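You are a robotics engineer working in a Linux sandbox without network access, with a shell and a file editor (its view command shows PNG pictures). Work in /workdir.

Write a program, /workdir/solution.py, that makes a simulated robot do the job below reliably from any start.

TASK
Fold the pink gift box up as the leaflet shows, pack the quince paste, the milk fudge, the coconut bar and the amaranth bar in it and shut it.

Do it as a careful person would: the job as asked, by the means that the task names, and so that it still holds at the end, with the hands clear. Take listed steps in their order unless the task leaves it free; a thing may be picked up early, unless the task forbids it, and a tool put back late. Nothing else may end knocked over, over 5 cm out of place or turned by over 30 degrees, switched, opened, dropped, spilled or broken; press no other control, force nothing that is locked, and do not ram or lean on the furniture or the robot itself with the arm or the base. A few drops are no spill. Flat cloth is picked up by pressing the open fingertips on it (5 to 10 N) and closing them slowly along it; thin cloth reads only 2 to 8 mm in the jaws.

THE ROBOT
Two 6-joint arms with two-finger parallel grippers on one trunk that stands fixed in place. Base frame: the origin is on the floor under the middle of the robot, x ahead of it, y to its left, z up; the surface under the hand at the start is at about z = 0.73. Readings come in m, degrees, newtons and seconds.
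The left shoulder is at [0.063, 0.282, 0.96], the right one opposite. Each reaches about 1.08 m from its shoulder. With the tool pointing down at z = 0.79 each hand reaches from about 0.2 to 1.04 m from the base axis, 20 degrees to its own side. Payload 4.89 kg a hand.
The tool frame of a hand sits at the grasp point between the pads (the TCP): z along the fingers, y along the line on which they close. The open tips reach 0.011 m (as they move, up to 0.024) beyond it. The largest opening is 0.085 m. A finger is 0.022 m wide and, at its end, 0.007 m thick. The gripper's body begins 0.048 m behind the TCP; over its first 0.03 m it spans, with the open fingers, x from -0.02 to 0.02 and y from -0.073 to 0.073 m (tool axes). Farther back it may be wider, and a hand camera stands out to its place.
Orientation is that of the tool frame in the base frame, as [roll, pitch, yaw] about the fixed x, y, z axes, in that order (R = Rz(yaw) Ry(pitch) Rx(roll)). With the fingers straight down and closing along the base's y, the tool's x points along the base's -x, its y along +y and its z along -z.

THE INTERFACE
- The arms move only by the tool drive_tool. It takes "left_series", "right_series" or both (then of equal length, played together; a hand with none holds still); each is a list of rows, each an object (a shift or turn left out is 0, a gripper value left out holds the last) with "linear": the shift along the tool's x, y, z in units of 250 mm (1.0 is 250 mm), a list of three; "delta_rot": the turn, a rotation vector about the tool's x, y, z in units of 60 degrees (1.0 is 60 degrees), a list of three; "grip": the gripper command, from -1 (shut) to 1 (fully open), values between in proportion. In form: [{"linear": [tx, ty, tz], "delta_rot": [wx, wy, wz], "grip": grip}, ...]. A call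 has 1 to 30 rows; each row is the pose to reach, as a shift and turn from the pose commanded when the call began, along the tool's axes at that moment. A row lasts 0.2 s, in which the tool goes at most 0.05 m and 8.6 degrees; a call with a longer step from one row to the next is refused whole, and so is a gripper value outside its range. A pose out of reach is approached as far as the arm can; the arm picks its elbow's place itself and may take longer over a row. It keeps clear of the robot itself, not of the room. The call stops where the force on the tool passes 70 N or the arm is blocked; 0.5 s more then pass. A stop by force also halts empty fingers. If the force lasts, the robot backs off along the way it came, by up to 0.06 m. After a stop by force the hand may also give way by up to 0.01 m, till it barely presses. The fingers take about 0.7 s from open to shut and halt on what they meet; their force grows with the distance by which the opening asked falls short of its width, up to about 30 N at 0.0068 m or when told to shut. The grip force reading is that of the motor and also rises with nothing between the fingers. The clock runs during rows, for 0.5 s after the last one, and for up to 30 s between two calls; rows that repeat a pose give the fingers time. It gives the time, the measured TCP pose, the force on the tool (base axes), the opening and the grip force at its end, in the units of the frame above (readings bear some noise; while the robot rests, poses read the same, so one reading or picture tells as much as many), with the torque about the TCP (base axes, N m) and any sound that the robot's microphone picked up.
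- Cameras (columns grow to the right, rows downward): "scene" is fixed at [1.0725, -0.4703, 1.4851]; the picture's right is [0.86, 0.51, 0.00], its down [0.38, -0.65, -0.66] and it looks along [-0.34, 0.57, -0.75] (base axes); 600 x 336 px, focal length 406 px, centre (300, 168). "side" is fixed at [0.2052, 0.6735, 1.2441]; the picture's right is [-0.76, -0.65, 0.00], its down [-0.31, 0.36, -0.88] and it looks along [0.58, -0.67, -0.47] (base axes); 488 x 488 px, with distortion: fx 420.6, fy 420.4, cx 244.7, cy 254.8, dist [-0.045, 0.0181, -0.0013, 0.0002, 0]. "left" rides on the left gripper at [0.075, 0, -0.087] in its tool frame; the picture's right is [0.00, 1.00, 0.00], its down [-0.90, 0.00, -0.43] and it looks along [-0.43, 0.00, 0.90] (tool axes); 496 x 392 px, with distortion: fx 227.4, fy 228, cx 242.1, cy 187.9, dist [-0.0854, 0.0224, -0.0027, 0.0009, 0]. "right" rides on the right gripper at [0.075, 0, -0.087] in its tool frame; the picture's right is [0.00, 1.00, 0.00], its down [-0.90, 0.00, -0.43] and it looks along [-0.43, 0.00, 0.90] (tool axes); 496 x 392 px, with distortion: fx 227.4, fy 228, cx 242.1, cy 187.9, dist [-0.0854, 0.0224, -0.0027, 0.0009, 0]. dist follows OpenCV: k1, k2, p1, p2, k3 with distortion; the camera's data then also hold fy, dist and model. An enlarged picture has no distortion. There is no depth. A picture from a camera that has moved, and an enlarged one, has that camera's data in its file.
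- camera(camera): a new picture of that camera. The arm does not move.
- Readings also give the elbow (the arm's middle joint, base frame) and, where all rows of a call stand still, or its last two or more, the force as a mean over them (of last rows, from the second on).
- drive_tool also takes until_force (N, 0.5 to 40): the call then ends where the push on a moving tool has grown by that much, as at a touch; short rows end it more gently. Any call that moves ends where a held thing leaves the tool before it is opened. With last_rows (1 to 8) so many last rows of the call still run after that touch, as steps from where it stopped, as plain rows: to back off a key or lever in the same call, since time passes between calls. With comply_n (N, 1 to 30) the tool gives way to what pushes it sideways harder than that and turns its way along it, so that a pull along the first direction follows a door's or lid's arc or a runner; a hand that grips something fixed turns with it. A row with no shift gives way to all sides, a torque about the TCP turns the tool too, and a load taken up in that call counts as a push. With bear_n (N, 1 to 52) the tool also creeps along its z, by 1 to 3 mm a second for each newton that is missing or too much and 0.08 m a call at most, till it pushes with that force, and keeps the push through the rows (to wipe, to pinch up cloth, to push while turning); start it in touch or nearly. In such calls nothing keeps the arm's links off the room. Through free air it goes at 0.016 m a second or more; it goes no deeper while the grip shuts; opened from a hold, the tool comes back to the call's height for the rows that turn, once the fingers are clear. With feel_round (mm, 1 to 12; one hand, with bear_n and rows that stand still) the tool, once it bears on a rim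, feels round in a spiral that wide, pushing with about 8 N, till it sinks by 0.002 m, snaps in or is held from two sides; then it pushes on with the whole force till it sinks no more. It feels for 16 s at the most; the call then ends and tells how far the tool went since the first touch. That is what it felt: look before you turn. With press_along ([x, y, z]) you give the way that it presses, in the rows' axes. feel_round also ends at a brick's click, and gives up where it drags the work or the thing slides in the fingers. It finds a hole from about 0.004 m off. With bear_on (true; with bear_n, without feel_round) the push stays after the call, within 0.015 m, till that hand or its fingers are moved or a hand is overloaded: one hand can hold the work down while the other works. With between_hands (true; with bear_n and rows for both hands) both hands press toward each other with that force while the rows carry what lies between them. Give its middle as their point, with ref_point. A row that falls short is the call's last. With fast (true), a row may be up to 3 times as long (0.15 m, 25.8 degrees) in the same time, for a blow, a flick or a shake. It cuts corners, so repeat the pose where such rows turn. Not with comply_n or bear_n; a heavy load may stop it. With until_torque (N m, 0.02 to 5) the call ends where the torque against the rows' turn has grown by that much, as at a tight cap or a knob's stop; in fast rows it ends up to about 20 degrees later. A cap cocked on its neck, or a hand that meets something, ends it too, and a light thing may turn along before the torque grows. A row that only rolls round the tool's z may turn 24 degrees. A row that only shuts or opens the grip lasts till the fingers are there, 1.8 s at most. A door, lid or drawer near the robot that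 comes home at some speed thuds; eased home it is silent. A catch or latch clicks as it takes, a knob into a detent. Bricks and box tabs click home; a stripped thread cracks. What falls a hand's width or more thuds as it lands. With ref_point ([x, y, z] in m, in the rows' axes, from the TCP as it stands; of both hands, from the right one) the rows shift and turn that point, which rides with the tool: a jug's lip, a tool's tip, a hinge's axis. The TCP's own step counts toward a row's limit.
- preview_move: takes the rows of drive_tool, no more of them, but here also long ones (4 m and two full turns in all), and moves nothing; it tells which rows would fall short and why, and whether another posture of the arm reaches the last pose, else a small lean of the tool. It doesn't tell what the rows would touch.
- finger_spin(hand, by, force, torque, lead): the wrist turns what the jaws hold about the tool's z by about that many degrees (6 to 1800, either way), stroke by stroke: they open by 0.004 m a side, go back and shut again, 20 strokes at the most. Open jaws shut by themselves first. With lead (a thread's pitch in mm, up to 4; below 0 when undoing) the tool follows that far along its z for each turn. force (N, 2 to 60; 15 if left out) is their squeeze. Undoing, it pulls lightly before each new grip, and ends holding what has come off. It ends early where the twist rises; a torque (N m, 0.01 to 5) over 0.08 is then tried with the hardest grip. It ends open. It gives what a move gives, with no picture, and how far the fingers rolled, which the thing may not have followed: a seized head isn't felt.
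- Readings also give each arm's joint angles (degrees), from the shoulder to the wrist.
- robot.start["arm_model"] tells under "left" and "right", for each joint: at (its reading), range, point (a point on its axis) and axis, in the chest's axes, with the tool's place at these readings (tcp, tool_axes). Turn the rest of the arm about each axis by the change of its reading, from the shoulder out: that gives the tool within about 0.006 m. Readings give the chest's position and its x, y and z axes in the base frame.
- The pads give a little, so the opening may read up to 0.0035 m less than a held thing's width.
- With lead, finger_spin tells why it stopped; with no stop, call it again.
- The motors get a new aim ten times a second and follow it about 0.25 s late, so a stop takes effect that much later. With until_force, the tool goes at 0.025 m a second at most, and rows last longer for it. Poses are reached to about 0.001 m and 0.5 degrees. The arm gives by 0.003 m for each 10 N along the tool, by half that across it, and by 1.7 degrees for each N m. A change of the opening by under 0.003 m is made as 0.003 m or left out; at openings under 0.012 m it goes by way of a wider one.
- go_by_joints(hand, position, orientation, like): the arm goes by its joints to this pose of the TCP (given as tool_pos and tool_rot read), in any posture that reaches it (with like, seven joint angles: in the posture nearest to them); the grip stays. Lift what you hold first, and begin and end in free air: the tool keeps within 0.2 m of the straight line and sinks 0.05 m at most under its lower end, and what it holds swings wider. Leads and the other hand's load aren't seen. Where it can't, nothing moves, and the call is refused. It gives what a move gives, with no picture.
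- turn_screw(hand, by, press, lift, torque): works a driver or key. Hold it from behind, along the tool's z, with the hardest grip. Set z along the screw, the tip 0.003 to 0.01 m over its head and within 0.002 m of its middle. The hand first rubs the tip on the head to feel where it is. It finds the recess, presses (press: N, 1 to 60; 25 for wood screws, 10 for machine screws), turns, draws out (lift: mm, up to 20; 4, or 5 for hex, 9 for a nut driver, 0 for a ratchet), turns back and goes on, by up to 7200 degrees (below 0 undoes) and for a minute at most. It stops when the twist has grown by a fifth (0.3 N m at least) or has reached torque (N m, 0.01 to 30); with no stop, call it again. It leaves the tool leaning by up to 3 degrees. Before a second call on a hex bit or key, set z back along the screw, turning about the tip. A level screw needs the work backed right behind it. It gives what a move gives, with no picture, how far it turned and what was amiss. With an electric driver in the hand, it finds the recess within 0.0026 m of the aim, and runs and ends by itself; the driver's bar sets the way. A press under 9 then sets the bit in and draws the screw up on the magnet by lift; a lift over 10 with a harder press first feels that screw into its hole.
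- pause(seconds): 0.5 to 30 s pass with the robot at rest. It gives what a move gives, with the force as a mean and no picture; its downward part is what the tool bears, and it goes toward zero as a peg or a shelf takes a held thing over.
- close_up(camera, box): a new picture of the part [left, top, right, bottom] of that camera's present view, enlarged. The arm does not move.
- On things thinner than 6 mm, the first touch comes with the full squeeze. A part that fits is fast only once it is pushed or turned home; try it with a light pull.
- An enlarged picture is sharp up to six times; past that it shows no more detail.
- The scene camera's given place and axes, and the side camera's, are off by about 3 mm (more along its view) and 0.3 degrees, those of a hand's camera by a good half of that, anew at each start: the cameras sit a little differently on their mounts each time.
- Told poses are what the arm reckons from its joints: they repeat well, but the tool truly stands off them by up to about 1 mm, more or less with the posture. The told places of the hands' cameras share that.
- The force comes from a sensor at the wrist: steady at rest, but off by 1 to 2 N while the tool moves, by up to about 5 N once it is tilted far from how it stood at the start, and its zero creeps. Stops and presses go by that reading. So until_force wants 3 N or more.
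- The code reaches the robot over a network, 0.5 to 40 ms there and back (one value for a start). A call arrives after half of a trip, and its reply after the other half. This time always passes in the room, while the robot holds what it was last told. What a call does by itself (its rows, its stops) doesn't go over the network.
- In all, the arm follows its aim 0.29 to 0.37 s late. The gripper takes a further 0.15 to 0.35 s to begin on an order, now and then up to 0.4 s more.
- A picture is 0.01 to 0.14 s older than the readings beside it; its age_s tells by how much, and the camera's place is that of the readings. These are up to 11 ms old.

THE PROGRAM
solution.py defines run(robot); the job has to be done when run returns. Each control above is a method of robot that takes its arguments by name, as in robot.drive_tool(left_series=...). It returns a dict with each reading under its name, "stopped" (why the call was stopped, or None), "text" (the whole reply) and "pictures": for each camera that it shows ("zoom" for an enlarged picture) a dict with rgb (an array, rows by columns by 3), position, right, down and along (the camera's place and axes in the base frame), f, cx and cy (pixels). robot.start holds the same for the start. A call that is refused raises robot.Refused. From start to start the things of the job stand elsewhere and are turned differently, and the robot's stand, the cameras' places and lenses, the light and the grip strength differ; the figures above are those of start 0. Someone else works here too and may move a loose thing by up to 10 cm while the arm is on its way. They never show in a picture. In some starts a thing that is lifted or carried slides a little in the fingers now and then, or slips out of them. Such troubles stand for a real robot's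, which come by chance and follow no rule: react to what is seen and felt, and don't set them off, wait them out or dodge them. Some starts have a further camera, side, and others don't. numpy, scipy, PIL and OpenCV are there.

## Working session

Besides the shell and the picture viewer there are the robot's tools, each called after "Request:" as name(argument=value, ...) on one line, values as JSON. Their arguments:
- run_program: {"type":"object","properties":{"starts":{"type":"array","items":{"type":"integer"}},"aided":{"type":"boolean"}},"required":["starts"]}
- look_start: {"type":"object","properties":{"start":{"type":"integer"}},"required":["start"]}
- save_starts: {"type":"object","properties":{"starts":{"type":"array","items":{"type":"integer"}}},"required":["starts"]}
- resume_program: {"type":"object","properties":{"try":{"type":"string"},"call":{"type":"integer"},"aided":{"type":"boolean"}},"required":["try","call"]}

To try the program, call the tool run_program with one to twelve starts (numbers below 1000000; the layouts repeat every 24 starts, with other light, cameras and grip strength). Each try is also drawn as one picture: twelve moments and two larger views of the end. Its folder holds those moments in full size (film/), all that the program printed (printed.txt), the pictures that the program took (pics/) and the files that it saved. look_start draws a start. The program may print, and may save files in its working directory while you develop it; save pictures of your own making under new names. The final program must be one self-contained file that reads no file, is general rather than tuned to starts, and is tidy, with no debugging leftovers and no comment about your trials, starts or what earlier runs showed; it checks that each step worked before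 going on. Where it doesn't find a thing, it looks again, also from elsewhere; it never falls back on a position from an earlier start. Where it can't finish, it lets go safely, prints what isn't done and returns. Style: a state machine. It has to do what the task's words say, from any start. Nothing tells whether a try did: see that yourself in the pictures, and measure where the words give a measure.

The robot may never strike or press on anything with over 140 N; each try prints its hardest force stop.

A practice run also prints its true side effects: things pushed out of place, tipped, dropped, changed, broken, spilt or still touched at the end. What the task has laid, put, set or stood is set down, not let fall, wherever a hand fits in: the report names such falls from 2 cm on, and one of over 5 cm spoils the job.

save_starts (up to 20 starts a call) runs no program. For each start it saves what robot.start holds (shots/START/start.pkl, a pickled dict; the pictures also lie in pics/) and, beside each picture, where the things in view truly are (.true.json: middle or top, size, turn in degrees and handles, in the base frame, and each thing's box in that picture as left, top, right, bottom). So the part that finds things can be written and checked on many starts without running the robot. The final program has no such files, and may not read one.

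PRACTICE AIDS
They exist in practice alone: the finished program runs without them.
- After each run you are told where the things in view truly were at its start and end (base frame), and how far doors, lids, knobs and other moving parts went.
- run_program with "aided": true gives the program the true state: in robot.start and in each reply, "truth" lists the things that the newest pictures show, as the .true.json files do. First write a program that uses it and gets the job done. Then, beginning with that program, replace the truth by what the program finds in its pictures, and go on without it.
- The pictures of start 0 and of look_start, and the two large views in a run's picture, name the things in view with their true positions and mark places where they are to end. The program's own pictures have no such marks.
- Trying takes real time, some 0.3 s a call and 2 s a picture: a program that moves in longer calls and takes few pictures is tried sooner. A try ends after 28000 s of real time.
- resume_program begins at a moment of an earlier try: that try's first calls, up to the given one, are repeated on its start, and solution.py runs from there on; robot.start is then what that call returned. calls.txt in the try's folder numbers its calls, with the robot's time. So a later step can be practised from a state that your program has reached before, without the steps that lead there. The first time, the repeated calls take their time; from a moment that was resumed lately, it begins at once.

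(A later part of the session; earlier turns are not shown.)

```bash
cd /workdir && cat src/f_moves.py
```

```text
# -------- Moving the blank --------------------------------------------------------------------------------------------

# The blank is folded with its front wall over the table's near edge, where a finger can get under the card.
OVERHANG_Y, INLAND_Y = 21, 64
BLANK_MIDDLE = np.array([0.0, 45.0, 0.0])
DRAG_LEAN = (14, -40, -40)
DRAG_SPOTS = ((172, 28), (172, -28), (112, 25), (108, -76), (108, 76), (100, 172), (42, 230), (42, -80))
# Round the box the hands come low in these rectangles; a sweet behind it would be awkward to fetch.
HAND_ZONES = ((-232, 232, -60, 122), (55, 220, 212, 270), (-160, 160, 0, 420))


def footprint(frame, *bounds):
    """Base-frame points round a rectangle of a frame."""
    return frame.to_base(edge_points(rectangle(*bounds))[0])


def choose_site(table):
    """The place on the near edge that has most room either side, as the hand nearer to it sees it."""
    room = table.grid.gauge(table.behind_edge & ~table.bare)
    yaw = -90 - math.degrees(math.atan(table.edge[0]))
    sites = [BoxFrame((np.polyval(table.edge, y) + OVERHANG_Y / 1000, y, TABLE_HEIGHT), yaw, 1 if y < 0.025 else -1)
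             for y in np.arange(-0.15, 0.151, 0.005)]
    return max(sites, key=lambda site: min(room(footprint(site, -285, 285, 0, 215)), 50) - abs(site.origin[1]))


def drag_plan(box, site):
    """The poses through which the blank is dragged. Large turns are made where it lies well on the table."""
    angle = wrapped(site.yaw - box.yaw)
    count = max(1, math.ceil(abs(angle) / 50))
    poses = [box]
    for stage in range(1, count):
        yaw = box.yaw + angle * stage / count
        poses.append(BoxFrame(site.to_base((0, 135, 0)) - turn(UP, yaw) @ BLANK_MIDDLE / 1000, yaw))
    return poses + [site.facing(1)]


def between(first, last, share):
    """The blank's pose part of the way through a drag."""
    yaw = first.yaw + wrapped(last.yaw - first.yaw) * share
    middle = first.to_base(BLANK_MIDDLE) * (1 - share) + last.to_base(BLANK_MIDDLE) * share
    return BoxFrame(middle - turn(UP, yaw) @ BLANK_MIDDLE / 1000, yaw)


def swept_outlines(poses):
    """The ground that the blank passes over."""
    return [outline for first, last in zip(poses, poses[1:]) for share in np.linspace(0, 1, 15)
            for outline in folded(between(first, last, share), {}, OUTLINES).values()]


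def drag_holds(arms, table, first, last, flat):
    """Where each hand is to press for a drag: on small outer panels that lie flat, as far apart as can be."""
    middle = BoxFrame(first.origin, -90 - wrapped(last.yaw - first.yaw) / 2)
    spots = np.array([(side * x, y, 0.0) for x, y in DRAG_SPOTS for side in (1, -1) if flat or y < 0])
    starts, ends = first.to_base(spots), last.to_base(spots)
    near_edge = np.minimum(table.inland(starts), table.inland(ends)) < 25
    holds, faults = {}, {}
    for frame in (middle, middle.mirror()):
        holds[frame.worker] = [BoxFrame(start, frame.yaw, frame.side).corner((0, 0, 0), DRAG_LEAN) for start in starts]
        stretch = np.array([arms.stretch(frame.worker, hold) for hold in holds[frame.worker]])
        faults[frame.worker] = (stretch > ARM_REACH - 0.02) | near_edge
    crossed = np.minimum(starts[:, None, 1] - starts[:, 1], ends[:, None, 1] - ends[:, 1]) < 0.17
    span = np.linalg.norm(spots[:, None] - spots, axis=2) * ~(crossed | faults["left"][:, None] | faults["right"])
    if not span.any():
        raise Setback("the blank is out of reach")
    return {hand: holds[hand][index] for hand, index in zip(HANDS, np.unravel_index(span.argmax(), span.shape))}


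def hover(arms, holds, height):
    arms.fly({hand: [(position + UP * height / 1000, axes, 0)] for hand, (position, axes, _) in holds.items()})


def drag_blank(arms, holds, first, last):
    """Both hands press on the blank and slide it from one pose to the other."""
    hover(arms, holds, 6)
    pressing = {"bear_n": 10, "press_along": (attitude(*DRAG_LEAN).T @ DOWN).tolist()}
    arms.move({hand: [(*arms.aim[hand], None)] * 8 for hand in HANDS}, **pressing)
    arms.settle(*HANDS)
    poses = [between(first, last, share) for share in np.linspace(0, 1, 17)[1:]]
    arms.move({hand: [(pose.to_base(first.from_base(position)), pose.axes @ first.axes.T @ axes, None)
                      for pose in poses] for hand, (position, axes) in arms.aim.items()}, **pressing)
    arms.lift_off(*HANDS)
    arms.fly({hand: [arms.raised(hand, 50)] for hand in HANDS})


# -------- Moving the sweets -------------------------------------------------------------------------------------------

FINGER_ROOM, JAW_STEP = 12, 3.1
# How far (mm) the jaws close past each sweet's length or width: a steady hold that leaves no dent.
SQUASH = {"quince paste": {SWEET_LENGTH: 4.8, SWEET_WIDTH: 3.6}, "milk fudge": {SWEET_LENGTH: 6.5, SWEET_WIDTH: 4.5},
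          "coconut bar": {SWEET_LENGTH: 2.9, SWEET_WIDTH: 2.6}, "amaranth bar": {SWEET_LENGTH: 6.5, SWEET_WIDTH: 4.8}}
LEAST_SQUEEZE = 0.4
BACK_ROW, FRONT_ROW, SLOT_X = 24.5, -16.5, 35
# For the back row the hand leans further, away from the standing lid.
PACKING_TILTS = (20, 6)


class Grip(BoxFrame):
    """A way to take a sweet, by its ends or across. The jaws close along X; the hand leans toward its camera, at -Y."""

    def __init__(self, origin, yaw, hand, span, tilt):
        super().__init__(origin, yaw)
        self.hand, self.span, self.tilt = hand, span, tilt

    def at(self, height, width=None):
        """The waypoint with the jaws this far open, or holding the sweet."""
        return *self.tips((0, 0, height + 8), (self.tilt, -90, -90), width or self.span)[:2], width

    def open_at(self, height):
        return self.at(height, self.span + 2 * FINGER_ROOM)

    def moved(self, origin, yaw):
        return Grip(origin, yaw, self.hand, self.span, self.tilt)

    def leaning(self, tilt):
        return Grip(self.origin, self.yaw, self.hand, self.span, tilt)

    def fingers(self):
        return footprint(self, -self.span / 2 - FINGER_ROOM - 8, self.span / 2 + FINGER_ROOM + 8, -16, 13)

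    def body(self):
        """The ground under the knuckles and the camera."""
        return np.vstack([footprint(self, -73, 73, -25 - self.tilt, 20),
                          footprint(self, -22, 22, -100 - 2 * self.tilt, 0)])

    def sweep(self):
        """The ground under them while the camera turns toward the robot."""
        return np.vstack([self.moved(self.origin, yaw).body() for yaw in np.linspace(self.yaw, -90, 7)])


def grips_on(sweet, hands, tilts, spans=(SWEET_LENGTH, SWEET_WIDTH)):
    """The grips on a sweet that do not have the camera on the far side."""
    yaws = [(wrapped(sweet.yaw + 90 * (span < SWEET_LENGTH) + half + 90) - 90, span)
            for span in spans for half in (0, 180)]
    return [Grip(sweet.origin, yaw, hand, span, tilt)
            for yaw, span in yaws if abs(yaw + 90) < 105 for hand in hands for tilt in tilts]


def way_round(grip, spots, yaw):
    """Places and yaws from a grip to other spots, in two legs that keep toward the table's free near edge."""
    corners = np.where(spots[..., :1] > grip.origin[0], spots, grip.origin)
    corners[..., 0] = np.minimum(spots[..., 0], grip.origin[0])
    places = [*np.linspace(grip.origin, corners, 6)[1:], *np.linspace(corners, spots, 6)[1:]]
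    return list(zip(places, np.linspace(grip.yaw, yaw, 11)[1:]))


def holding(arms, hand):
    """Whether something is between the pads. The motor's reading is noisy, so a low one is taken again."""
    if arms.squeeze(hand) < LEAST_SQUEEZE:
        arms.wait(0.5)
    return arms.squeeze(hand) >= LEAST_SQUEEZE


def close_on_sweet(arms, grip, name):
    """Takes the sweet, keeping still until the jaws have settled; tells whether it is held."""
    arms.fly({grip.hand: [grip.open_at(0)]}, stride=16)
    position, axes, _ = grip.at(0)
    arms.move({grip.hand: [(position, axes, grip.span + 4)] * 3})
    for further in (0, JAW_STEP):
        arms.move({grip.hand: [(position, axes, grip.span - SQUASH[name][grip.span] - further)] * 12})
        arms.wait(0.5)
        if holding(arms, grip.hand):
            return True
    return False


def carry(arms, hand, way, **options):
    """Moves a sweet along a way, and stops if it slips out."""
    def watch():
        if not holding(arms, hand):
            raise Setback("the sweet has slipped out of the fingers")

    arms.fly({hand: way}, watch=watch, **options)
    watch()


def set_down(arms, grip):
    """Sets the sweet on the table. If it seems to be gone, the fingers open just clear of where it may lie."""
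    height = 0.5 if holding(arms, grip.hand) else 16
    arms.fly({grip.hand: [grip.at(height)]}, stride=14)
    arms.move({grip.hand: [grip.open_at(height)] * 2})
    arms.fly({grip.hand: [grip.open_at(90)]})


def put_back(arms, grip, way):
    """Goes back along the way of a sweet and sets it down where it was taken."""
    arms.settle(grip.hand)
    nearest = np.argmin([np.linalg.norm(waypoint[0] - arms.aim[grip.hand][0]) for waypoint in way])
    arms.fly({grip.hand: way[:max(nearest, 1)][::-1]})
    set_down(arms, grip)


def in_box(grip, box, x, y, z, roll=0):
    """A waypoint for a hand with a sweet. Rolling it keeps its knuckles off the side wall."""
    position, axes, _ = box.tips((x, y, z), (grip.tilt, -90, -90), SWEET_LENGTH)
    tips, rolled = box.to_base((x, y, z)), turn(box.axes[:, 1], -roll * box.side)
    return tips + rolled @ (position - tips), rolled @ axes, None


def way_to_box(grip, box, row):
    """Low over the table and well outside the wing, then in over the side wall."""
    x, y, _ = box.from_base(grip.origin)
    side = math.copysign(1, x)
    stations = (side * max(abs(x), 225), y, 40), (side * 225, -10, 45), (side * 160, -15, 80), (SLOT_X, row - 15, 82, 6)
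    return [grip.at(30), *(in_box(grip, box, *station) for station in stations)]


def way_into_box(grip, box, row, floor):
    return [in_box(grip, box, SLOT_X, row, z, 11) for z in (50, floor + 14.2)]


def release_in_box(arms, grip, box, row):
    arms.grip(grip.hand, SWEET_LENGTH + 5)
    arms.fly({grip.hand: [in_box(grip, box, 28, row - 5, 60, 11),
                          box.tips((SLOT_X, -5, 125), (6, -90, -90), SWEET_LENGTH + 5)]})
```

```bash
cd /workdir && cat src/e_folds.py
```

```text
# -------- Folding -----------------------------------------------------------------------------------------------------

# Each motion takes the box's frame as its working hand sees it. A crease keeps only about three fifths of its bend,
# so free panels are bent far over and held there while the card sets.
SETTING_TIME = 5
TIPPING_LEAN, UNDER_LEAN, BASE_LEAN = (46, -110, -110), (52, 5, -90), (25, 180, -90)
PINCH_LEAN, PINCH_X = (28, 180, 180), -32
FLAP_LEAN, FLAP_X = (14, 180, 180), -22
UPRIGHT, WALL_Y = (0, 0, -90), -6
CLOSING_ROUND = ((64.5, 26, 46), (67.5, 22, 40), (70.5, 16, 34), (73.5, 11, 28), (76.5, 10, 22), (76.5, 10, 22))
BACKING_LEAN = (44, 127, 112)
WAY_BEHIND = (((-200, 50, 150), (30, 165, 170)), ((-135, 92, 70), (44, 135, 120)), ((-15, 80, 40), BACKING_LEAN))
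# Back wall's angle, lid's angle, place along the lid, X, the hand's lean and its gap from the card.
LID_LIFT = ((10, 7, 121, 61, (52, 5, -90), 10), (18, 14, 121, 61, (52, 8, -90), 10),
            (27, 21, 121, 60, (52, 15, -90), 9), (36, 28, 120, 59, (52, 25, -90), 7),
            (45, 35, 118, 58, (52, 38, -90), 4), (55, 42, 115, 58, (52, 50, -90), 0),
            (60, 35, 70, 58, (52, 55, -90), 0), (68, 26, 25, 58, (52, 55, -90), 0), (78, 22, 3, 58, (52, 55, -90), 0))
# A panel's angle and the hand's lean at it.
BACK_EAR_LEANS = ((-20, 52, 45, -105), (0, 52, 30, -118), (20, 52, 15, -118), (40, 51, -3, -118), (60, 45, -20, -112),
                  (80, 38, -25, -105), (120, 38, -30, -105), (160, 34, -40, -95))
WING_LEANS = ((-30, 50, 40, -90), (0, 50, 30, -90), (60, 50, -10, -90), (110, 50, -40, -90), (150, 50, -60, -90))


def lean_at(angle, leans):
    angles, *columns = zip(*leans)
    return [np.interp(angle, angles, column) for column in columns]


def press_base(arms, box, x=-40, y=8, lean=BASE_LEAN):
    """The holding hand presses the base on the table, and goes on pressing."""
    arms.fly({box.holder: [box.corner((x, y, 22), lean), box.corner((x, y, 6), lean)]})
    arms.bear(box.holder, 25, stay=True)


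def press_base_from_front(arms, box):
    press_base(arms, box, -20, -8, TIPPING_LEAN)


def release_base(arms, box):
    arms.lift_off(box.holder)
    arms.fly({box.holder: [box.tips((-90, 0, 110), BASE_LEAN)]})


def behind_lid(box, wall, lid, along, x, lean, gap=0):
    """The waypoint that touches the lid (along > 0) or the back wall from outside, `along` mm from their hinge."""
    angle = wall + lid if along > 0 else wall
    push = np.array([0, -sin(angle), cos(angle)])
    crease = np.array([x, HALF_DEPTH + WALL * cos(wall), CARD / 2 + WALL * sin(wall)])
    point = crease + along * np.array([0, cos(angle), sin(angle)])
    return box.corner(point - push * (CARD / 2 + gap), lean, push + (-0.05, 0, 0))


def under_lid(box, point):
    return box.corner(point, UNDER_LEAN, (-0.3, 0, 1))


def approach_blank(arms, box):
    """The holding hand goes over the front wall, the working hand beside the lid."""
    arms.fly({box.holder: [box.corner((-20, -65, z), TIPPING_LEAN) for z in (90, 10)],
              box.worker: [under_lid(box, (130, 228, 120)), under_lid(box, (100, 228, 22))]})


def lift_lid(arms, box):
    """Tips the blank over the table's edge so that a finger gets under the lid, and lifts it with the back wall."""
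    arms.move({box.holder: [box.corner((-20, -64, -11), TIPPING_LEAN)]}, stride=5)
    arms.fly({box.worker: [under_lid(box, (62, 226, 19))]}, stride=20)
    arms.move({box.holder: [box.corner((-20, -65, 10), TIPPING_LEAN)]}, stride=8)
    press_base_from_front(arms, box)
    arms.move({box.worker: [behind_lid(box, *station) for station in LID_LIFT]}, stride=30)


def go_behind_lid(arms, box, wall, lid, along):
    arms.fly({box.worker: [box.tips((180, 130, 90), (50, 40, -90)),
                           behind_lid(box, wall, lid, along, 55, (52, 52, -90), 10)]})


def set_back_wall(arms, box):
    """Bends the back wall far over the base and lets it spring back upright."""
    def at(angle, gap=0):
        lean = lean_at(angle, ((100, 52, 55, -90), (105, 52, 55, -85), (145, 42, 55, -45)))
        return behind_lid(box, angle, 0, -8, np.interp(angle, (90, 150), (56, 50)), lean, gap)

    arms.move({box.worker: [at(angle) for angle in (90, 105, 120, 135, 147, 158)]}, stride=30)
    arms.wait(SETTING_TIME)
    arms.fly({box.worker: [at(135), at(115), at(95), at(80, 12), box.tips((140, 115, 95), (45, 40, -90))]}, stride=30)


def set_front_wall(arms, box):
    """Lifts the front wall from below the table's edge, bends it far over and lets it spring back upright."""
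    def at(angle):
        push = np.array([0, sin(angle), cos(angle)])
        point = np.array([35, -HALF_DEPTH - 42 * cos(angle), CARD / 2 + 42 * sin(angle)]) - push * CARD / 2
        return box.corner(point, (np.interp(angle, (90, 150), (35, 12)), -70, -70), push if angle > 40 else (0, 1, 0.3))

    lean = (35, -70, -70)
    arms.fly({box.worker: [box.corner((100, -150, 100), lean), box.corner((35, -125, -25), lean, (0, 1, 0.3))]})
    arms.move({box.worker: [at(angle) for angle in (-35, -20, *range(0, 136, 15), 146, 154)]}, stride=20)
    arms.wait(SETTING_TIME)
    arms.fly({box.worker: [at(135), at(115), at(95), at(75), box.tips((70, -90, 100), lean)]}, stride=25)


def pinching(box, x, y, z, lean):
    """The waypoint that shuts the jaws on upright card."""
    return *box.tips((x, y, z), lean, 2)[:2], 0


def pinch(arms, hand, waypoint, what):
    arms.move({hand: [waypoint] * 3})
    if arms.width(hand) < CARD / 2:
        raise Setback(f"the fingers missed the {what}")


def pinch_front_wall(arms, box):
    arms.fly({box.holder: [box.tips((PINCH_X + dx, y, z), PINCH_LEAN, 30)
                           for dx, y, z in ((-70, -60, 130), (-19, -56, 66), (0, -56, 30))]})
    pinch(arms, box.holder, pinching(box, PINCH_X, -HALF_DEPTH, 30, PINCH_LEAN), "front wall")


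def release_front_wall(arms, box):
    arms.grip(box.holder, 24)
    arms.fly({box.holder: [box.tips(point, PINCH_LEAN, 24) for point in ((PINCH_X - 19, -55, 66), (-150, -60, 125))]})


def slide_box(arms, box):
    """Slides the box, held by its front wall, to this pose."""
    arms.move({box.holder: [pinching(box, PINCH_X, -HALF_DEPTH, 30, PINCH_LEAN)]}, stride=15, swing=4)


def on_ear(box, end, angle, lean, height=7):
    """The waypoint that pushes on the front (end = -1) or back (1) ear when it stands at this angle."""
    push = np.array([-sin(angle), -end * cos(angle), 0])
    z = height - tip_corners(attitude(*lean), 0)[:, 2].min()
    point = np.array([HALF_WIDTH + 32 * cos(angle), end * (HALF_DEPTH - 32 * sin(angle)), z])
    return box.touching(point - push * CARD / 2, lean, push)


def set_front_ear(arms, box):
    def at(angle, height=7):
        return on_ear(box, -1, angle, (18, angle - 90, -90), height)

    arms.fly({box.worker: [at(-45, 75), at(-45)]})
    arms.move({box.worker: [at(angle) for angle in np.linspace(-45, 160, 12)]}, stride=30)
    arms.wait(SETTING_TIME)
    arms.fly({box.worker: [at(135), at(110), at(90), at(72), at(72, 80)]}, stride=30)


def set_back_ear(arms, box):
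    def at(angle):
        return on_ear(box, 1, angle, lean_at(angle, BACK_EAR_LEANS))

    arms.fly({box.worker: [box.tips((190, 20, 100), (45, 20, -90)), box.tips((170, 95, 30), (52, 45, -105)), at(-40)]})
    arms.move({box.worker: [at(angle) for angle in np.linspace(-40, 160, 14)]}, stride=30)
    arms.wait(SETTING_TIME)
    arms.fly({box.worker: [*map(at, (140, 120, 100, 85, 70)), box.tips((150, 0, 80), (40, -20, -100))]}, stride=30)


def nudge_upright(arms, box, forward):
    """Pushes the lid `forward` degrees, which stands it and the sagged back wall up again."""
    def at(wall, lid, gap=0):
        return behind_lid(box, wall, lid, 25, 55, (52, 50, -90), gap)

    go_behind_lid(arms, box, 75, -20, 25)
    arms.move({box.worker: [at(80, -16), at(92, -12), at(92, forward)]}, stride=8)
    arms.wait(3)
    arms.fly({box.worker: [at(80, -16, 6)]}, stride=8)
    arms.fly({box.worker: [box.tips((180, 130, 90), (50, 40, -90))]})


def inner_finger(box, point, lean, width):
    """The waypoint that puts at a point the tip of the finger nearer to the box's middle."""
    across = attitude(*lean)[:, 1]
    return box.tips(np.asarray(point) + across * np.sign(across[0]) * (width / 2 + 3.2), lean, width)


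def astride(box, stations):
    """Waypoints with a finger on either side of the side wall, for stations of X, Z and opening."""
    return [box.tips((x, WALL_Y, z), UPRIGHT, width) for x, z, width in stations]


def wrap_side_wall(arms, box):
    """Lifts the side from below, lays it over the ears and turns the inner wall down beside them."""
    y = WALL_Y

    def lifting(angle):
        radius = np.interp(angle, (0, 60), (104, 92))
        point = (85.85 + radius * cos(angle) + 4 * sin(angle), np.interp(angle, (52, 90), (-41, y)),
                 CARD / 2 + radius * sin(angle) - 4 * cos(angle))
        lean = lean_at(angle, ((25, 35, -25, -90), (80, 35, -10, -90)))
        return inner_finger(box, point, lean, np.interp(angle, (25, 70), (0, 54)))

    def laying(angle, along=40):
        point = (85.3 - along * sin(angle) + 3 * cos(angle), y, 52.8 + along * cos(angle) + 2 * sin(angle))
        return inner_finger(box, point, lean_at(angle, ((0, 35, -10, -90), (62, 20, 0, -90), (115, 3, 0, -90))), 54)

    arms.fly({box.worker: [inner_finger(box, point, (35, -25, -90), 0) for point in ((212, -41, 70), (207, -41, -13))]})
    arms.move({box.worker: [lifting(angle) for angle in (-5, 0, 12, 25, 34, 43, 52, 61, 70, 80, 90)]}, stride=20)
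    arms.move({box.worker: [laying(angle) for angle in (10, 25, 40, 55, 70, 85)]}, stride=15)
    turning_down = [laying(100, 43), laying(112, 46), inner_finger(box, (38, y, 28), UPRIGHT, 54)]
    arms.move({box.worker: turning_down + astride(box, CLOSING_ROUND)}, stride=6)


def rewrap_side_wall(arms, box):
    """One finger stands a side that has sprung back up again, the other turns its inner wall down."""
    def at(x, z, tilt, width):
        return box.tips((x, WALL_Y, z), (tilt, 0, -90), width)

    arms.fly({box.worker: [at(125, 105, 40, 54), at(120, 52, 40, 54)]})
    turning_down = [at(67, 52, 40, 54), at(65.5, 43, 25, 50), at(65, 33, 10, 46)]
    arms.move({box.worker: turning_down + astride(box, CLOSING_ROUND)}, stride=6)


def seat_side_wall(arms, box):
    """Squeezes the inner wall against the outer one, so that its tabs stand over their slots.

    The inner finger stays on it while the jaws ease off, and strokes it down until the slots hold the tabs."""
    arms.move({box.worker: [(*box.tips((82.5, WALL_Y, 10), UPRIGHT, 10)[:2], 0)] * 5})
    x = box.from_base(arms.pose(box.worker)[0])[0]
    arms.move({box.worker: astride(box, [(x + 1.5, 10, 0)] * 2 + [(x + 3, 10, 9)] * 3)})
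    arms.move({box.worker: astride(box, [(x + 3, 4.5, 9)] * 2)}, stride=2)
    arms.move({box.worker: astride(box, [(x, 5, 16)] * 2)})
    arms.fly({box.worker: astride(box, [(x, 62, 16)])}, stride=25)


def press_side_wall(arms, box, y):
    """Presses on the wall's top to drive its tabs into their slots."""
    arms.fly({box.worker: [box.tips((83, y, z), UPRIGHT) for z in (62, 58)]})
    arms.bear(box.worker, 15)
    arms.lift_off(box.worker)


def pinch_flap(arms, box):
    arms.fly({box.holder: [box.tips((FLAP_X + dx, y, z), FLAP_LEAN, 40)
                           for dx, y, z in ((-140, 10, 240), (-13, 55, 228), (0, 55, 172))]})
    pinch(arms, box.holder, pinching(box, FLAP_X, 54.5, 172, FLAP_LEAN), "flap")


def release_flap(arms, box):
    arms.grip(box.holder, 30)
    arms.fly({box.holder: [box.tips((FLAP_X - 13, 55, 228), FLAP_LEAN, 30),
                           box.tips((-180, 10, 230), (25, 180, -130), 30)]})


def set_wing(arms, box):
    """Bends a wing far in from behind and lets it spring back square."""
    def at(angle):
        lean, push = lean_at(angle, WING_LEANS), np.array([-sin(angle), -cos(angle), 0])
        return box.touching(np.array([77.8 + 30 * cos(angle), 54 - 30 * sin(angle), 116]) - push * CARD / 2, lean, push)

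    arms.fly({box.worker: [box.tips((190, 20, 150), (45, 20, -90)), box.tips((170, 95, 125), (50, 40, -90)), at(-30)]})
    arms.move({box.worker: [at(angle) for angle in np.linspace(-30, 146, 12)]}, stride=30)
    arms.wait(SETTING_TIME)
    arms.fly({box.worker: [*map(at, (125, 100, 80, 65)), box.tips((170, 0, 130), (45, -10, -90))]}, stride=30)


def back_box(arms, box):
    """The holding hand stands behind the back wall, so that the box cannot slide away."""
    arms.fly({box.holder: [box.tips(*station) for station in WAY_BEHIND]})
    arms.fly({box.holder: [box.corner((0, 53.6, 36), BACKING_LEAN, (0, -1, 0))]}, stride=15)


def leave_back(arms, box):
    arms.fly({box.holder: [box.tips(*station) for station in WAY_BEHIND[::-1]]})


def set_flap(arms, box):
    """The hand that pinches the flap bends it forward about its crease and lets go.

    It eases the lid back meanwhile, so that the hand turns no further than level and the arm stays off the table."""
    position, axes, _ = pinching(box, FLAP_X, 54.5, 172, FLAP_LEAN)
    hinge, crease = box.to_base([(0, 54.5, RIM), (0, 54.5, RIM + LID)])

    def at(angle, width=None, off=0.0):
        bend, ease = (turn(heading(box.yaw), part) for part in (angle, np.interp(angle, (66, 102), (0, -12))))
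        return hinge + ease @ (crease - hinge + bend @ (position + UP * off - crease)), ease @ bend @ axes, width

    arms.move({box.holder: [at(angle) for angle in np.linspace(0, 102, 9)]})
    arms.wait(SETTING_TIME)
    arms.move({box.holder: [at(angle) for angle in (90, 78, 66)]})
    arms.grip(box.holder, 30)
    arms.fly({box.holder: [at(66, 30, 0.05)]})


def tuck_flap(arms, box, lid, flap):
    """One finger draws the lid down by the flap and, with the other on the lid, steers it in behind the front wall."""
    def at(lid, flap, gap=0.0):
        down_flap, down_lid = np.array([0, -sin(lid + flap), cos(lid + flap)]), np.array([0, sin(lid), -cos(lid)])
        out = np.array([0, cos(lid + flap), sin(lid + flap)])
        on_flap = 29 * down_flap + out * CARD / 2
        from_lid = on_flap - np.array([0, cos(lid), sin(lid)]) * CARD / 2
        chord = down_lid * (from_lid @ down_lid + math.sqrt(38 ** 2 - np.cross(from_lid, down_lid)[0] ** 2)) - from_lid
        tilt = max(math.degrees(math.atan2(chord[2], chord[1])), 15 - lid / 4, 4)
        across = np.array([0, cos(tilt), sin(tilt)])
        crease = np.array([0, HALF_DEPTH, RIM]) - LID * down_lid
        return box.tips(crease + on_flap + out * (gap + max(0, 6.5 * across @ out)) + 19 * across, (tilt, -90, 0), 38)

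    arms.fly({box.worker: [at(lid, flap, 45), at(lid, flap, 8)]})
    drawing = ((3, 68), (15, 74), (30, 84), (45, 96))
    arms.move({box.worker: [at(max(lid, angle), bend) for angle, bend in drawing]}, stride=12)
    steering = ((55, 111), (61, 119), (65, 117), (69, 110))
    arms.move({box.worker: [at(max(lid, angle), bend) for angle, bend in steering]}, stride=5)


def press_lid(arms, box):
    """The back finger takes the lid over and presses it home."""
    def at(lid, tilt):
        out, across = np.array([0, cos(lid), sin(lid)]), np.array([0, cos(tilt), sin(tilt)])
        point = np.array([0, HALF_DEPTH - 73 * sin(lid), RIM + 73 * cos(lid)])
        return box.tips(point + out * (CARD / 2 + max(0, -6.5 * across @ out)) - 19 * across, (tilt, -90, 0), 38)

    closing = ((71, 20), (75, 8), (81, -4), (87, -10), (91.5, -12))
    arms.move({box.worker: [at(*station) for station in closing]}, stride=8)
    arms.wait(SETTING_TIME)
    arms.fly({box.worker: [arms.raised(box.worker, 120)]})
```

```bash
cd /workdir && cat src/g_job.py
```

```text
# -------- The state machine -------------------------------------------------------------------------------------------

class State(Enum):
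    SURVEY = auto()
    PARK = auto()
    DRAG = auto()
    BACK_WALL = auto()
    FRONT_WALL = auto()
    EARS = auto()
    SIDE_WALLS = auto()
    SLIDE = auto()
    PACK = auto()
    WINGS = auto()
    FLAP = auto()
    LID = auto()
    RECOVER = auto()
    GIVE_UP = auto()
    END = auto()


# How often a state may be entered: 4 times, unless it is listed here.
MOST_VISITS = {State.SURVEY: 45, State.PARK: 14, State.DRAG: 16, State.EARS: 6, State.SIDE_WALLS: 6, State.PACK: 12,
               State.WINGS: 6, State.RECOVER: 14}
MOST_KNOCKS = 4
# The leaflet's steps in their order, each with the least angles of the hinges that show it done.
STEPS = {State.BACK_WALL: {"back wall": 70},
         State.FRONT_WALL: {"front wall": 75},
         State.EARS: {f"{hand} {end} ear": 78 for hand in HANDS for end in ("front", "back")},
         State.SIDE_WALLS: {f"{hand} inner wall": 90 for hand in HANDS},
         State.PACK: {},
         State.WINGS: {f"{hand} wing": 70 for hand in HANDS},
         State.FLAP: {"flap": 28},
         State.LID: {"lid": 85}}
# The ways a side wall may stand (outer wall, top, inner wall): flat, sprung back, wrapped loosely, locked.
LOOSE, LOCKED = (89, 88, 89), (90, 90, 90)
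WALL_SHAPES = ((0, 0, 0), (30, 50, 0), (52, 50, 55), LOOSE, LOCKED)
# Where the hands look down on the table from; when something is not found, they take the next place.
VANTAGES = ((0.68, 0.2, 1.2), (0.62, 0.32, 1.17), (0.74, 0.16, 1.14))
LOOK_FROM = ((190, 10, 180), (33, 0, -90))
STAND_BY = ((290, 0, 170), UPRIGHT, OPENING)


class Job:
    """One method for each state: it does its step, measures the result and names the next state."""

    def __init__(self, robot):
        self.arms = Arms(robot)
        self.eyes = Eyes(self.arms)
        self.grid = Grid(*AREA, 0.002)
        self.box = BoxFrame((0.75, 0, TABLE_HEIGHT), 0)
        self.table = self.site = None
        self.angles = {}
        self.sweets, self.packed = {}, {}
        self.holds = {}
        self.load = None
        self.visits = Counter()
        self.misses = 0

    def work(self, state=State.SURVEY):
        while state is not State.END:
            self.visits[state] += 1
            if self.visits[state] > MOST_VISITS.get(state, 4):
                state = State.GIVE_UP
            try:
                state = getattr(self, state.name.lower())()
            except (Setback, ValueError, self.arms.robot.Refused) as setback:
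                print(f"{state.name}: {setback}")
                state = State.END if state is State.GIVE_UP else State.RECOVER

    # What is done, and what comes next

    def undone(self, step, hand=""):
        """The hinges, or the sweets, that a step still lacks."""
        if step is State.PACK:
            return [name for name in TINTS if name not in self.packed]
        return [hinge for hinge, least in STEPS[step].items()
                if hinge.startswith(hand) and self.angles.get(hinge, 0) < least]

    def side_to_do(self, step, first):
        return next(box for box in (self.frame(first), self.frame(-first)) if self.undone(step, box.worker))

    def next_step(self):
        if not self.holds and self.misplaced():
            return State.PARK
        if self.off_site() > 1:
            return State.SLIDE if not self.undone(State.FRONT_WALL) else State.DRAG
        return next((step for step in STEPS if self.undone(step)), State.END)

    def packing_pose(self):
        return BoxFrame(self.site.to_base((0, INLAND_Y - OVERHANG_Y, 0)), self.site.yaw)

    def goal(self):
        """Where the box belongs: over the table's edge until its walls are up, then wholly on the table."""
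        return self.site.facing(1) if self.undone(State.SIDE_WALLS) else self.packing_pose()

    def off_site(self):
        """How far the box is from there, in units of what is tolerable."""
        x, y, _ = self.goal().from_base(self.box.origin)
        slack = 1 if not self.angles else 2 if self.undone(State.SIDE_WALLS) else 5
        return max(abs(x) / 8, abs(y) / 3, abs(wrapped(self.box.yaw - self.site.yaw)) / 1.2) / slack

    def frame(self, way=1):
        """The box as the hand nearer to its site sees it, or (way = -1) as the other one does."""
        return self.box.facing(way * self.site.side)

    # Looking

    def views_from_above(self):
        x, y, z = VANTAGES[self.misses % len(VANTAGES)]
        self.arms.fly({hand: [(np.array([x, way * y, z]), attitude(0, 0, 180), OPENING)]
                       for hand, way in zip(HANDS, (1, -1))})
        views = []
        for hand, way in zip(HANDS, (1, -1)):
            half = ((0.47, 0.55), (0.47, -0.1), (1.12, 0.6), (1.12, -0.1))
            views += self.eyes.look(np.array([(ahead, way * side, TABLE_HEIGHT) for ahead, side in half]), hand)
        return views

    def find_box(self, views):
        """Searches the whole table for the box; tells whether its model fits what was found."""
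        yaws = self.site.yaw + np.arange(-60, 61, 4) if self.angles else range(-180, 180, 4)
        box = search_box(views, self.box, self.angles, yaws)
        if self.angles:
            box = search_box(views, box, self.angles, box.yaw + np.arange(-20, 21, 4))
        else:
            self.eyes.balance(views, box)
        box, agreement = fit_box(views, box, self.angles, mounts=None if self.site else self.eyes.mounts)
        if agreement > 0.3:
            self.box = box
        return agreement > 0.3

    def inspect_blank(self, views):
        """Looks at the blank closely from two sides with each hand, which also shows how the cameras sit."""
        x, y, _ = self.box.to_base(BLANK_MIDDLE)
        for ahead, camera in ((0.03, 180), (0.0, 90)):
            self.arms.fly({hand: [(np.array([min(x + ahead, 0.76), y + way * 0.12, TABLE_HEIGHT + 0.19]),
                                   attitude(0, 0, way * camera), OPENING)] for hand, way in zip(HANDS, (1, -1))})
            views = views + self.eyes.look(box_points(self.box, {}), *HANDS)
        self.box = fit_box(views, self.box, {}, mounts=self.eyes.mounts)[0]

    def inspect_box(self):
        """Measures the pose of the standing box from both sides."""
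        self.arms.fly({box.worker: [box.tips(*LOOK_FROM)] for box in (self.frame(), self.frame(-1))})
        views = self.eyes.look(box_points(self.box, self.angles), *HANDS)
        box, agreement = fit_box(views, self.box, self.angles)
        if agreement < 0.35:
            raise Setback("the box is not where it was")
        self.box = box

    def verify(self, views):
        if not in_place(views, self.box, self.angles):
            raise Setback("the box has been moved")

    def examine(self, box, settings):
        """The working hand looks at the box and notes which of these settings its hinges have."""
        self.arms.fly({box.worker: [box.tips(*LOOK_FROM)]})
        views = self.eyes.look(box_points(self.box, *({**self.angles, **setting} for setting in settings)), box.worker)
        self.angles.update(likeliest(views, self.box, self.angles, settings))
        self.verify(views)
        return views[0]

    def find_sweets(self, views):
        """Searches the table, and then the box, for the sweets not yet packed; tells whether all are found."""
        names = self.undone(State.PACK)
        allowed = self.table.open_ground()
        if self.angles:
            allowed &= ~grown(self.grid.paint([footprint(self.box, -86, 86, -54, 54)]), 6)
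        self.sweets = named(search_sweets(views, self.grid, range(0, 180, 15), len(names), allowed), names)
        missing = [name for name in names if name not in self.sweets]
        if missing and not self.undone(State.SIDE_WALLS):
            self.find_in_box(missing[0])
        return len(self.sweets) + len(self.packed) == len(TINTS)

    def find_in_box(self, name):
        """Looks into the box for a sweet besides those that are known to be there."""
        box = self.frame()
        self.stand_by()
        grid = Grid(box.origin - 0.12, box.origin + 0.12, 0.0015)
        free = grid.paint([footprint(box, -64, 64, -37, 37)]) & ~grid.paint(map(Sweet.outline, self.packed.values()))
        self.arms.fly({box.worker: [box.tips(point, UPRIGHT, OPENING) for point in ((120, -20, 170), (0, 15, 240))]})
        views = self.eyes.look(footprint(box, -90, 90, -60, 60), box.worker)
        for sweet in search_sweets(views, grid, range(0, 180, 6), 1, free, box.origin):
            self.packed[name] = sweet

    # Holding the box

    def hold(self, box, take, release):
        """This frame's holding hand takes the box over from its working hand."""
        if box.holder not in self.holds:
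            self.holds[box.holder] = release, box
            take(self.arms, box)
        self.let_go(box.worker)

    def let_go(self, hand):
        if hand in self.holds:
            release, box = self.holds.pop(hand)
            release(self.arms, box)

    def stand_by(self, *hands):
        frames = [box for box in (self.site, self.site.mirror()) if box.worker in (hands or HANDS)]
        self.arms.fly({box.worker: [box.tips(*STAND_BY)] for box in frames})

    def free_hands(self):
        """Puts back what is being carried, lets the box go and lifts both hands clear."""
        if self.load:
            put_back(self.arms, *self.load)
        self.load = None
        for hand in sorted(HANDS, key=lambda hand: hand in self.holds):
            self.arms.settle(hand)
            self.let_go(hand)
            self.arms.withdraw(hand)

    # Making room for the work

    def box_side(self, thing):
        """1 for a thing to the right of the box's site, -1 for one to its left."""
        return 1 if self.site.facing(1).from_base(thing.origin)[0] > 0 else -1

    def nearest_hand(self, sweet):
        return self.site.facing(self.box_side(sweet)).worker

    def busy_ground(self):
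        outlines = [footprint(self.site, *zone) for zone in HAND_ZONES]
        if not self.angles:
            outlines += swept_outlines(drag_plan(self.box, self.site))
        return self.grid.gauge(self.grid.paint(outlines))

    def neighbours(self, name):
        outlines = [sweet.outline() for other, sweet in self.sweets.items() if other != name]
        return self.grid.gauge(self.grid.paint(outlines))

    def other_things(self, besides=False):
        return self.grid.gauge(self.table.behind_edge & ~(self.table.bare | besides))

    def box_ground(self, box):
        """The ground under the standing box and its spread wings."""
        return self.grid.gauge(self.grid.paint([footprint(box, -90, 90, -56, 56), footprint(box, -122, 122, 48, 60)]))

    def standing_ground(self):
        return self.box_ground(self.box) if self.angles else self.grid.gauge(self.grid.paint([]))

    def reaches(self, grip):
        return self.arms.stretch(grip.hand, grip.at(100)) < ARM_REACH

    def packing_grip(self, name, tilt):
        """The best grip by a sweet's ends that leads on to the box; None if it cannot be taken so where it lies."""
        sweet, neighbours, things = self.sweets[name], self.neighbours(name), self.other_things()
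        box = self.box_ground(self.packing_pose() if self.undone(State.SIDE_WALLS) else self.box)
        grips = [grip for grip in grips_on(sweet, [self.nearest_hand(sweet)], [tilt], [SWEET_LENGTH])
                 if self.reaches(grip) and neighbours(grip.fingers()) > 3 and box(grip.sweep()) > 8
                 and abs(self.site.from_base(sweet.origin)[0]) > 160]
        return max(grips, key=lambda grip: min(things(grip.sweep()), 15) - abs(grip.yaw + 90) / 20, default=None)

    def misplaced(self):
        """The sweets that lie in the work's way or cannot be taken well."""
        busy, folding = self.busy_ground(), self.undone(State.SIDE_WALLS)
        return [name for name, sweet in self.sweets.items()
                if (folding and busy(sweet.outline()) < 8)
                or not all(self.packing_grip(name, tilt) for tilt in PACKING_TILTS)]

    def parking_grip(self, name):
        """The grip that has most room round a sweet."""
        sweet = self.sweets[name]
        neighbours, box, things = self.neighbours(name), self.standing_ground(), self.other_things()
        grips = list(filter(self.reaches, grips_on(sweet, HANDS, (6, 18, 30))))
        if not grips:
            raise Setback(f"the {name} is out of reach")
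        return max(grips, key=lambda grip: 4 * min(neighbours(grip.fingers()), 8) + 8 * min(box(grip.body()), 6)
                   + min(things(grip.body()), 10) / 2 - grip.tilt / 6 + 20 * (grip.hand == self.nearest_hand(sweet)))

    def parking_place(self, name, grip):
        """The grip's pose at the roomiest place that is out of the work's way and has a clear way to it."""
        neighbours, box, things = self.neighbours(name), self.standing_ground(), self.other_things()
        ahead = self.other_things(besides=grown(self.grid.paint([grip.body()]), 8))
        busy, brink, side = self.busy_ground(), self.grid.gauge(~self.table.bare), self.box_side(grip)
        spots = self.grid.points(TABLE_HEIGHT)[::3, ::3][self.table.bare[::3, ::3]]
        spots = spots[self.site.facing(side).from_base(spots)[:, 0] > 0]
        choices = []
        for yaw in (yaw for yaw in (-175, -90, -5) if abs(yaw - grip.yaw) < 135):
            goal = grip.moved((0, 0, 0), yaw)
            sweet = Sweet((0, 0, 0), yaw + 90 * (grip.span < SWEET_LENGTH))
            again = max(grips_on(sweet, [grip.hand], [6], [SWEET_LENGTH]), key=lambda again: side * again.yaw)
            outline, fingers, body = (spots[:, None] + points[::2] for points in (
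                sweet.outline(), np.vstack([goal.fingers(), again.fingers()]), np.vstack([goal.body(), again.body()])))
            poses = [goal.at(100)] + [again.leaning(tilt).at(100) for tilt in PACKING_TILTS]
            stretch = np.max([self.arms.stretch(grip.hand, (spots + position, axes)) for position, axes, _ in poses], 0)
            room = np.min([busy(outline) - 14, brink(outline) - 6, neighbours(fingers) - 8, neighbours(outline) - 26,
                           (ARM_REACH - 0.015 - stretch) * 1000], 0)
            way = np.hstack([places[:, None] + grip.moved((0, 0, 0), turned).body()[::3]
                             for places, turned in way_round(grip, spots, yaw)])
            score = (np.minimum(room, 12) * 4 + np.minimum(box(way), 6) * 6 + np.minimum(ahead(way), 12) * 2.5
                     + np.minimum(things(body), 20) / 2 - np.linalg.norm(spots - grip.origin, axis=1) * 40
                     - abs(again.yaw + 90) / 30)
            choices.append((score.max(), room[score.argmax()], yaw, tuple(spots[score.argmax()])))
        _, room, yaw, spot = max(choices)
        if room < 0:
            raise Setback(f"there is no room to set the {name} aside")
        return grip.moved(spot, yaw)

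    def sight_sweet(self, name, grip, heights):
        """Looks at a sweet from one height after another, as glare may hide it, and aims the grip anew."""
        sweet = self.sweets[name]
        for height in heights:
            self.arms.fly({grip.hand: [grip.open_at(height)]})
            found = confirm_sweet(*self.eyes.look(footprint(sweet, -55, 55, -45, 45), grip.hand), sweet)
            if found:
                self.sweets[name] = found
                return grip.moved(found.origin, grip.yaw + found.yaw - sweet.yaw)
        raise Setback(f"the {name} is not where it was")

    def pick_up(self, name, grip):
        """Closes in on a sweet, looking on the way, and takes it. Returns the grip as made."""
        self.arms.fly({grip.hand: [grip.open_at(130)]})
        for heights in ((100, 140), (40, 70, 100)):
            grip = self.sight_sweet(name, grip, heights)
        self.arms.fly({grip.hand: [grip.open_at(30)]})
        if not close_on_sweet(self.arms, grip, name):
            self.arms.move({grip.hand: [grip.open_at(0)] * 2})
            raise Setback(f"the fingers missed the {name}")
        return grip

    def free_slot(self, hand):
        """The side and row for the next sweet, and the height of what it will lie on."""
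        own = 1 if hand == "right" else -1
        packed = self.grid.gauge(self.grid.paint(map(Sweet.outline, self.packed.values())))
        for side, row in ((own, BACK_ROW), (own, FRONT_ROW), (-own, BACK_ROW), (-own, FRONT_ROW)):
            if packed(footprint(self.box.facing(side), SLOT_X - 33, SLOT_X + 33, row - 14, row + 14)) > 0:
                return side, row, CARD
        return own, BACK_ROW, CARD + SWEET_HEIGHT

    # The states

    def survey(self):
        """Finds the box and the sweets from above."""
        views = self.views_from_above()
        found = self.find_box(views)
        if found:
            if not self.angles and (self.site is None or self.off_site() < 2):
                self.inspect_blank(views)
            if self.site is None:
                self.table = Table(views, self.grid, self.box)
            found = self.find_sweets(views)
        if not found:
            self.misses += 1
            return State.SURVEY if self.misses < 9 else State.GIVE_UP
        self.table.bare |= grown(self.grid.paint(map(Sweet.outline, self.sweets.values())), 9) & self.table.behind_edge
        self.site = self.site or choose_site(self.table)
        if self.angles:
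            self.stand_by()
            self.inspect_box()
        return self.next_step()

    def park(self):
        """Sets aside a sweet that lies in the way."""
        name = max(self.misplaced(), key=lambda name: min(self.neighbours(name)(self.parking_grip(name).fingers()), 8))
        grip = self.parking_grip(name)
        goal = self.parking_place(name, grip)
        self.stand_by()
        grip = self.pick_up(name, grip)
        way = [grip.at(28)] + [grip.moved(*pose).at(28) for pose in way_round(grip, goal.origin, goal.yaw)]
        self.load = grip, way
        carry(self.arms, grip.hand, way[:1])
        carry(self.arms, grip.hand, way[1:])
        set_down(self.arms, goal)
        self.load = None
        return State.SURVEY

    def drag(self):
        """Drags the blank to the table's edge."""
        first, last = drag_plan(self.box, self.site)[:2]
        holds = drag_holds(self.arms, self.table, first, last, flat=not self.angles)
        hover(self.arms, holds, 70)
        hover(self.arms, holds, 25)
        self.verify(self.eyes.look(box_points(self.box, self.angles), *HANDS))
        drag_blank(self.arms, holds, first, last)
        return State.SURVEY

    def back_wall(self):
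        """Raises the back wall, with the lid on it."""
        box = self.frame()
        if self.angles.get("back wall", 0) < 30:
            self.let_go(box.holder)
            self.stand_by()
            approach_blank(self.arms, box)
            self.verify(self.eyes.look(box_points(self.box, self.angles), *HANDS))
            self.holds[box.holder] = release_base, box
            lift_lid(self.arms, box)
        else:
            self.hold(box, press_base_from_front, release_base)
            go_behind_lid(self.arms, box, self.angles["back wall"], self.angles["lid"], -8)
        set_back_wall(self.arms, box)
        self.examine(box, [{"back wall": wall, "lid": lid} for wall in range(0, 96, 4) for lid in (0, -16)])
        if self.angles["back wall"] < 30:
            self.angles.clear()
            raise Setback("the finger missed the lid")
        self.arms.lift_off(box.holder)
        del self.holds[box.holder]
        return self.next_step()

    def front_wall(self):
        """Raises the front wall."""
        box = self.frame()
        self.hold(box, press_base, release_base)
        set_front_wall(self.arms, box)
        self.examine(box, [{"front wall": angle} for angle in range(90, -1, -5)])
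        return self.next_step()

    def ears(self):
        """Turns in the two ears on one side."""
        box = self.side_to_do(State.EARS, -1)
        self.hold(box, pinch_front_wall, release_front_wall)
        self.arms.fly({box.worker: [box.tips(*LOOK_FROM)]})
        ears = self.undone(State.EARS, box.worker)
        for ear in ears:
            (set_front_ear if "front" in ear else set_back_ear)(self.arms, box)
        view = self.examine(box, [{"back wall": wall} for wall in range(72, 93, 4)])
        self.angles.update({ear: edge_angle(view, self.box, self.angles, ear) for ear in ears})
        return self.next_step()

    def side_walls(self):
        """Wraps one side wall over its ears until its tabs click into the base."""
        box = self.side_to_do(State.SIDE_WALLS, 1)
        hinges = [f"{box.worker} {part}" for part in ("outer wall", "wall top", "inner wall")]
        self.hold(box, pinch_front_wall, release_front_wall)
        if (self.angles["lid"] < -8 or self.angles["back wall"] < 82) and self.visits[State.SIDE_WALLS] <= 2:
            nudge_upright(self.arms, box, 18)
            self.examine(box, [{"back wall": wall, "lid": lid} for wall in range(72, 93, 3) for lid in (-16, -8, 0)])
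            return State.SIDE_WALLS
        self.arms.fly({box.worker: [box.tips(*LOOK_FROM)]})
        clicks = self.arms.clicks
        (wrap_side_wall if self.angles.get(hinges[0], 0) < 45 else rewrap_side_wall)(self.arms, box)
        seat_side_wall(self.arms, box)
        for y in (WALL_Y, 22, -28):
            if self.arms.clicks < clicks + 2:
                press_side_wall(self.arms, box, y)
        shapes = [shape for shape in WALL_SHAPES if shape != (LOOSE if self.arms.clicks > clicks else LOCKED)]
        self.examine(box, [dict(zip(hinges, shape)) for shape in shapes])
        return self.next_step()

    def slide(self):
        """Brings the standing box to where it belongs."""
        box = self.frame(-1 if self.site.worker in self.holds else 1)
        self.hold(box, pinch_front_wall, release_front_wall)
        self.box = self.goal()
        box = self.box.facing(box.side)
        self.holds[box.holder] = release_front_wall, box
        slide_box(self.arms, box)
        self.let_go(box.holder)
        self.inspect_box()
        return self.next_step()

    def pack(self):
        """Sets the next sweet into the box, while the other hand watches that the box stays put."""
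        name = self.undone(State.PACK)[0]
        hand = self.nearest_hand(self.sweets[name])
        side, row, floor = self.free_slot(hand)
        box, own = self.box.facing(side), self.box.facing(1 if hand == "right" else -1)
        self.arms.fly({hand: [own.tips(*STAND_BY)], own.holder: [own.mirror().tips(*LOOK_FROM)]})
        grip = self.pick_up(name, self.packing_grip(name, PACKING_TILTS[row < 0]))
        over, down = way_to_box(grip, box, row), way_into_box(grip, box, row, floor)
        self.load = grip, over + down
        carry(self.arms, hand, over[:3])
        self.verify(self.eyes.glance(box_points(self.box, self.angles), own.holder))
        carry(self.arms, hand, over[3:])
        self.verify(self.eyes.glance(box_points(self.box, self.angles), own.holder))
        carry(self.arms, hand, down, stride=17)
        self.load = None
        release_in_box(self.arms, grip, box, row)
        slot = Sweet(box.to_base((SLOT_X, row, 0)), box.yaw)
        found = confirm_sweet(*self.eyes.look(footprint(box, -85, 85, -55, 55), hand), slot)
        self.stand_by(hand)
        if not found:
            return State.SURVEY
        self.packed[name] = Sweet(found.origin, found.yaw)
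        del self.sweets[name]
        if not self.sweets:
            self.inspect_box()
        return self.next_step()

    def wings(self):
        """Turns in one of the lid's wings."""
        box = self.side_to_do(State.WINGS, -1)
        wing = f"{box.worker} wing"
        self.let_go(box.worker)
        self.hold(box, pinch_flap, release_flap)
        set_wing(self.arms, box)
        self.angles[wing] = edge_angle(self.examine(box, [{wing: 0}, {wing: 84}]), self.box, self.angles, wing)
        return self.next_step()

    def flap(self):
        """Bends the tuck flap."""
        box = self.frame()
        self.let_go(box.worker)
        self.hold(box, pinch_flap, release_flap)
        self.holds[box.worker] = leave_back, box.mirror()
        back_box(self.arms, box.mirror())
        set_flap(self.arms, box)
        del self.holds[box.holder]
        self.examine(box.mirror(), [{"flap": flap, "lid": lid} for flap in range(0, 81, 4) for lid in (0, 6)])
        return self.next_step()

    def lid(self):
        """Closes the lid, with the flap tucked in."""
        box = self.frame(-1)
        self.hold(box, back_box, leave_back)
        tuck_flap(self.arms, box, self.angles["lid"], self.angles["flap"])
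        self.let_go(box.holder)
        press_lid(self.arms, box)
        self.examine(box, [{"lid": 90, "flap": 90}] + [{"lid": lid, "flap": 52} for lid in range(0, 75, 4)]
                     + [{"lid": lid, "flap": 96} for lid in range(70, 85, 4)])
        return self.next_step()

    def recover(self):
        self.free_hands()
        return State.SURVEY if self.arms.knocks < MOST_KNOCKS else State.GIVE_UP

    def give_up(self):
        print("Not done:", ", ".join(part for step in STEPS for part in self.undone(step)))
        self.free_hands()
        return State.END


def run(robot):
    Job(robot).work()
```

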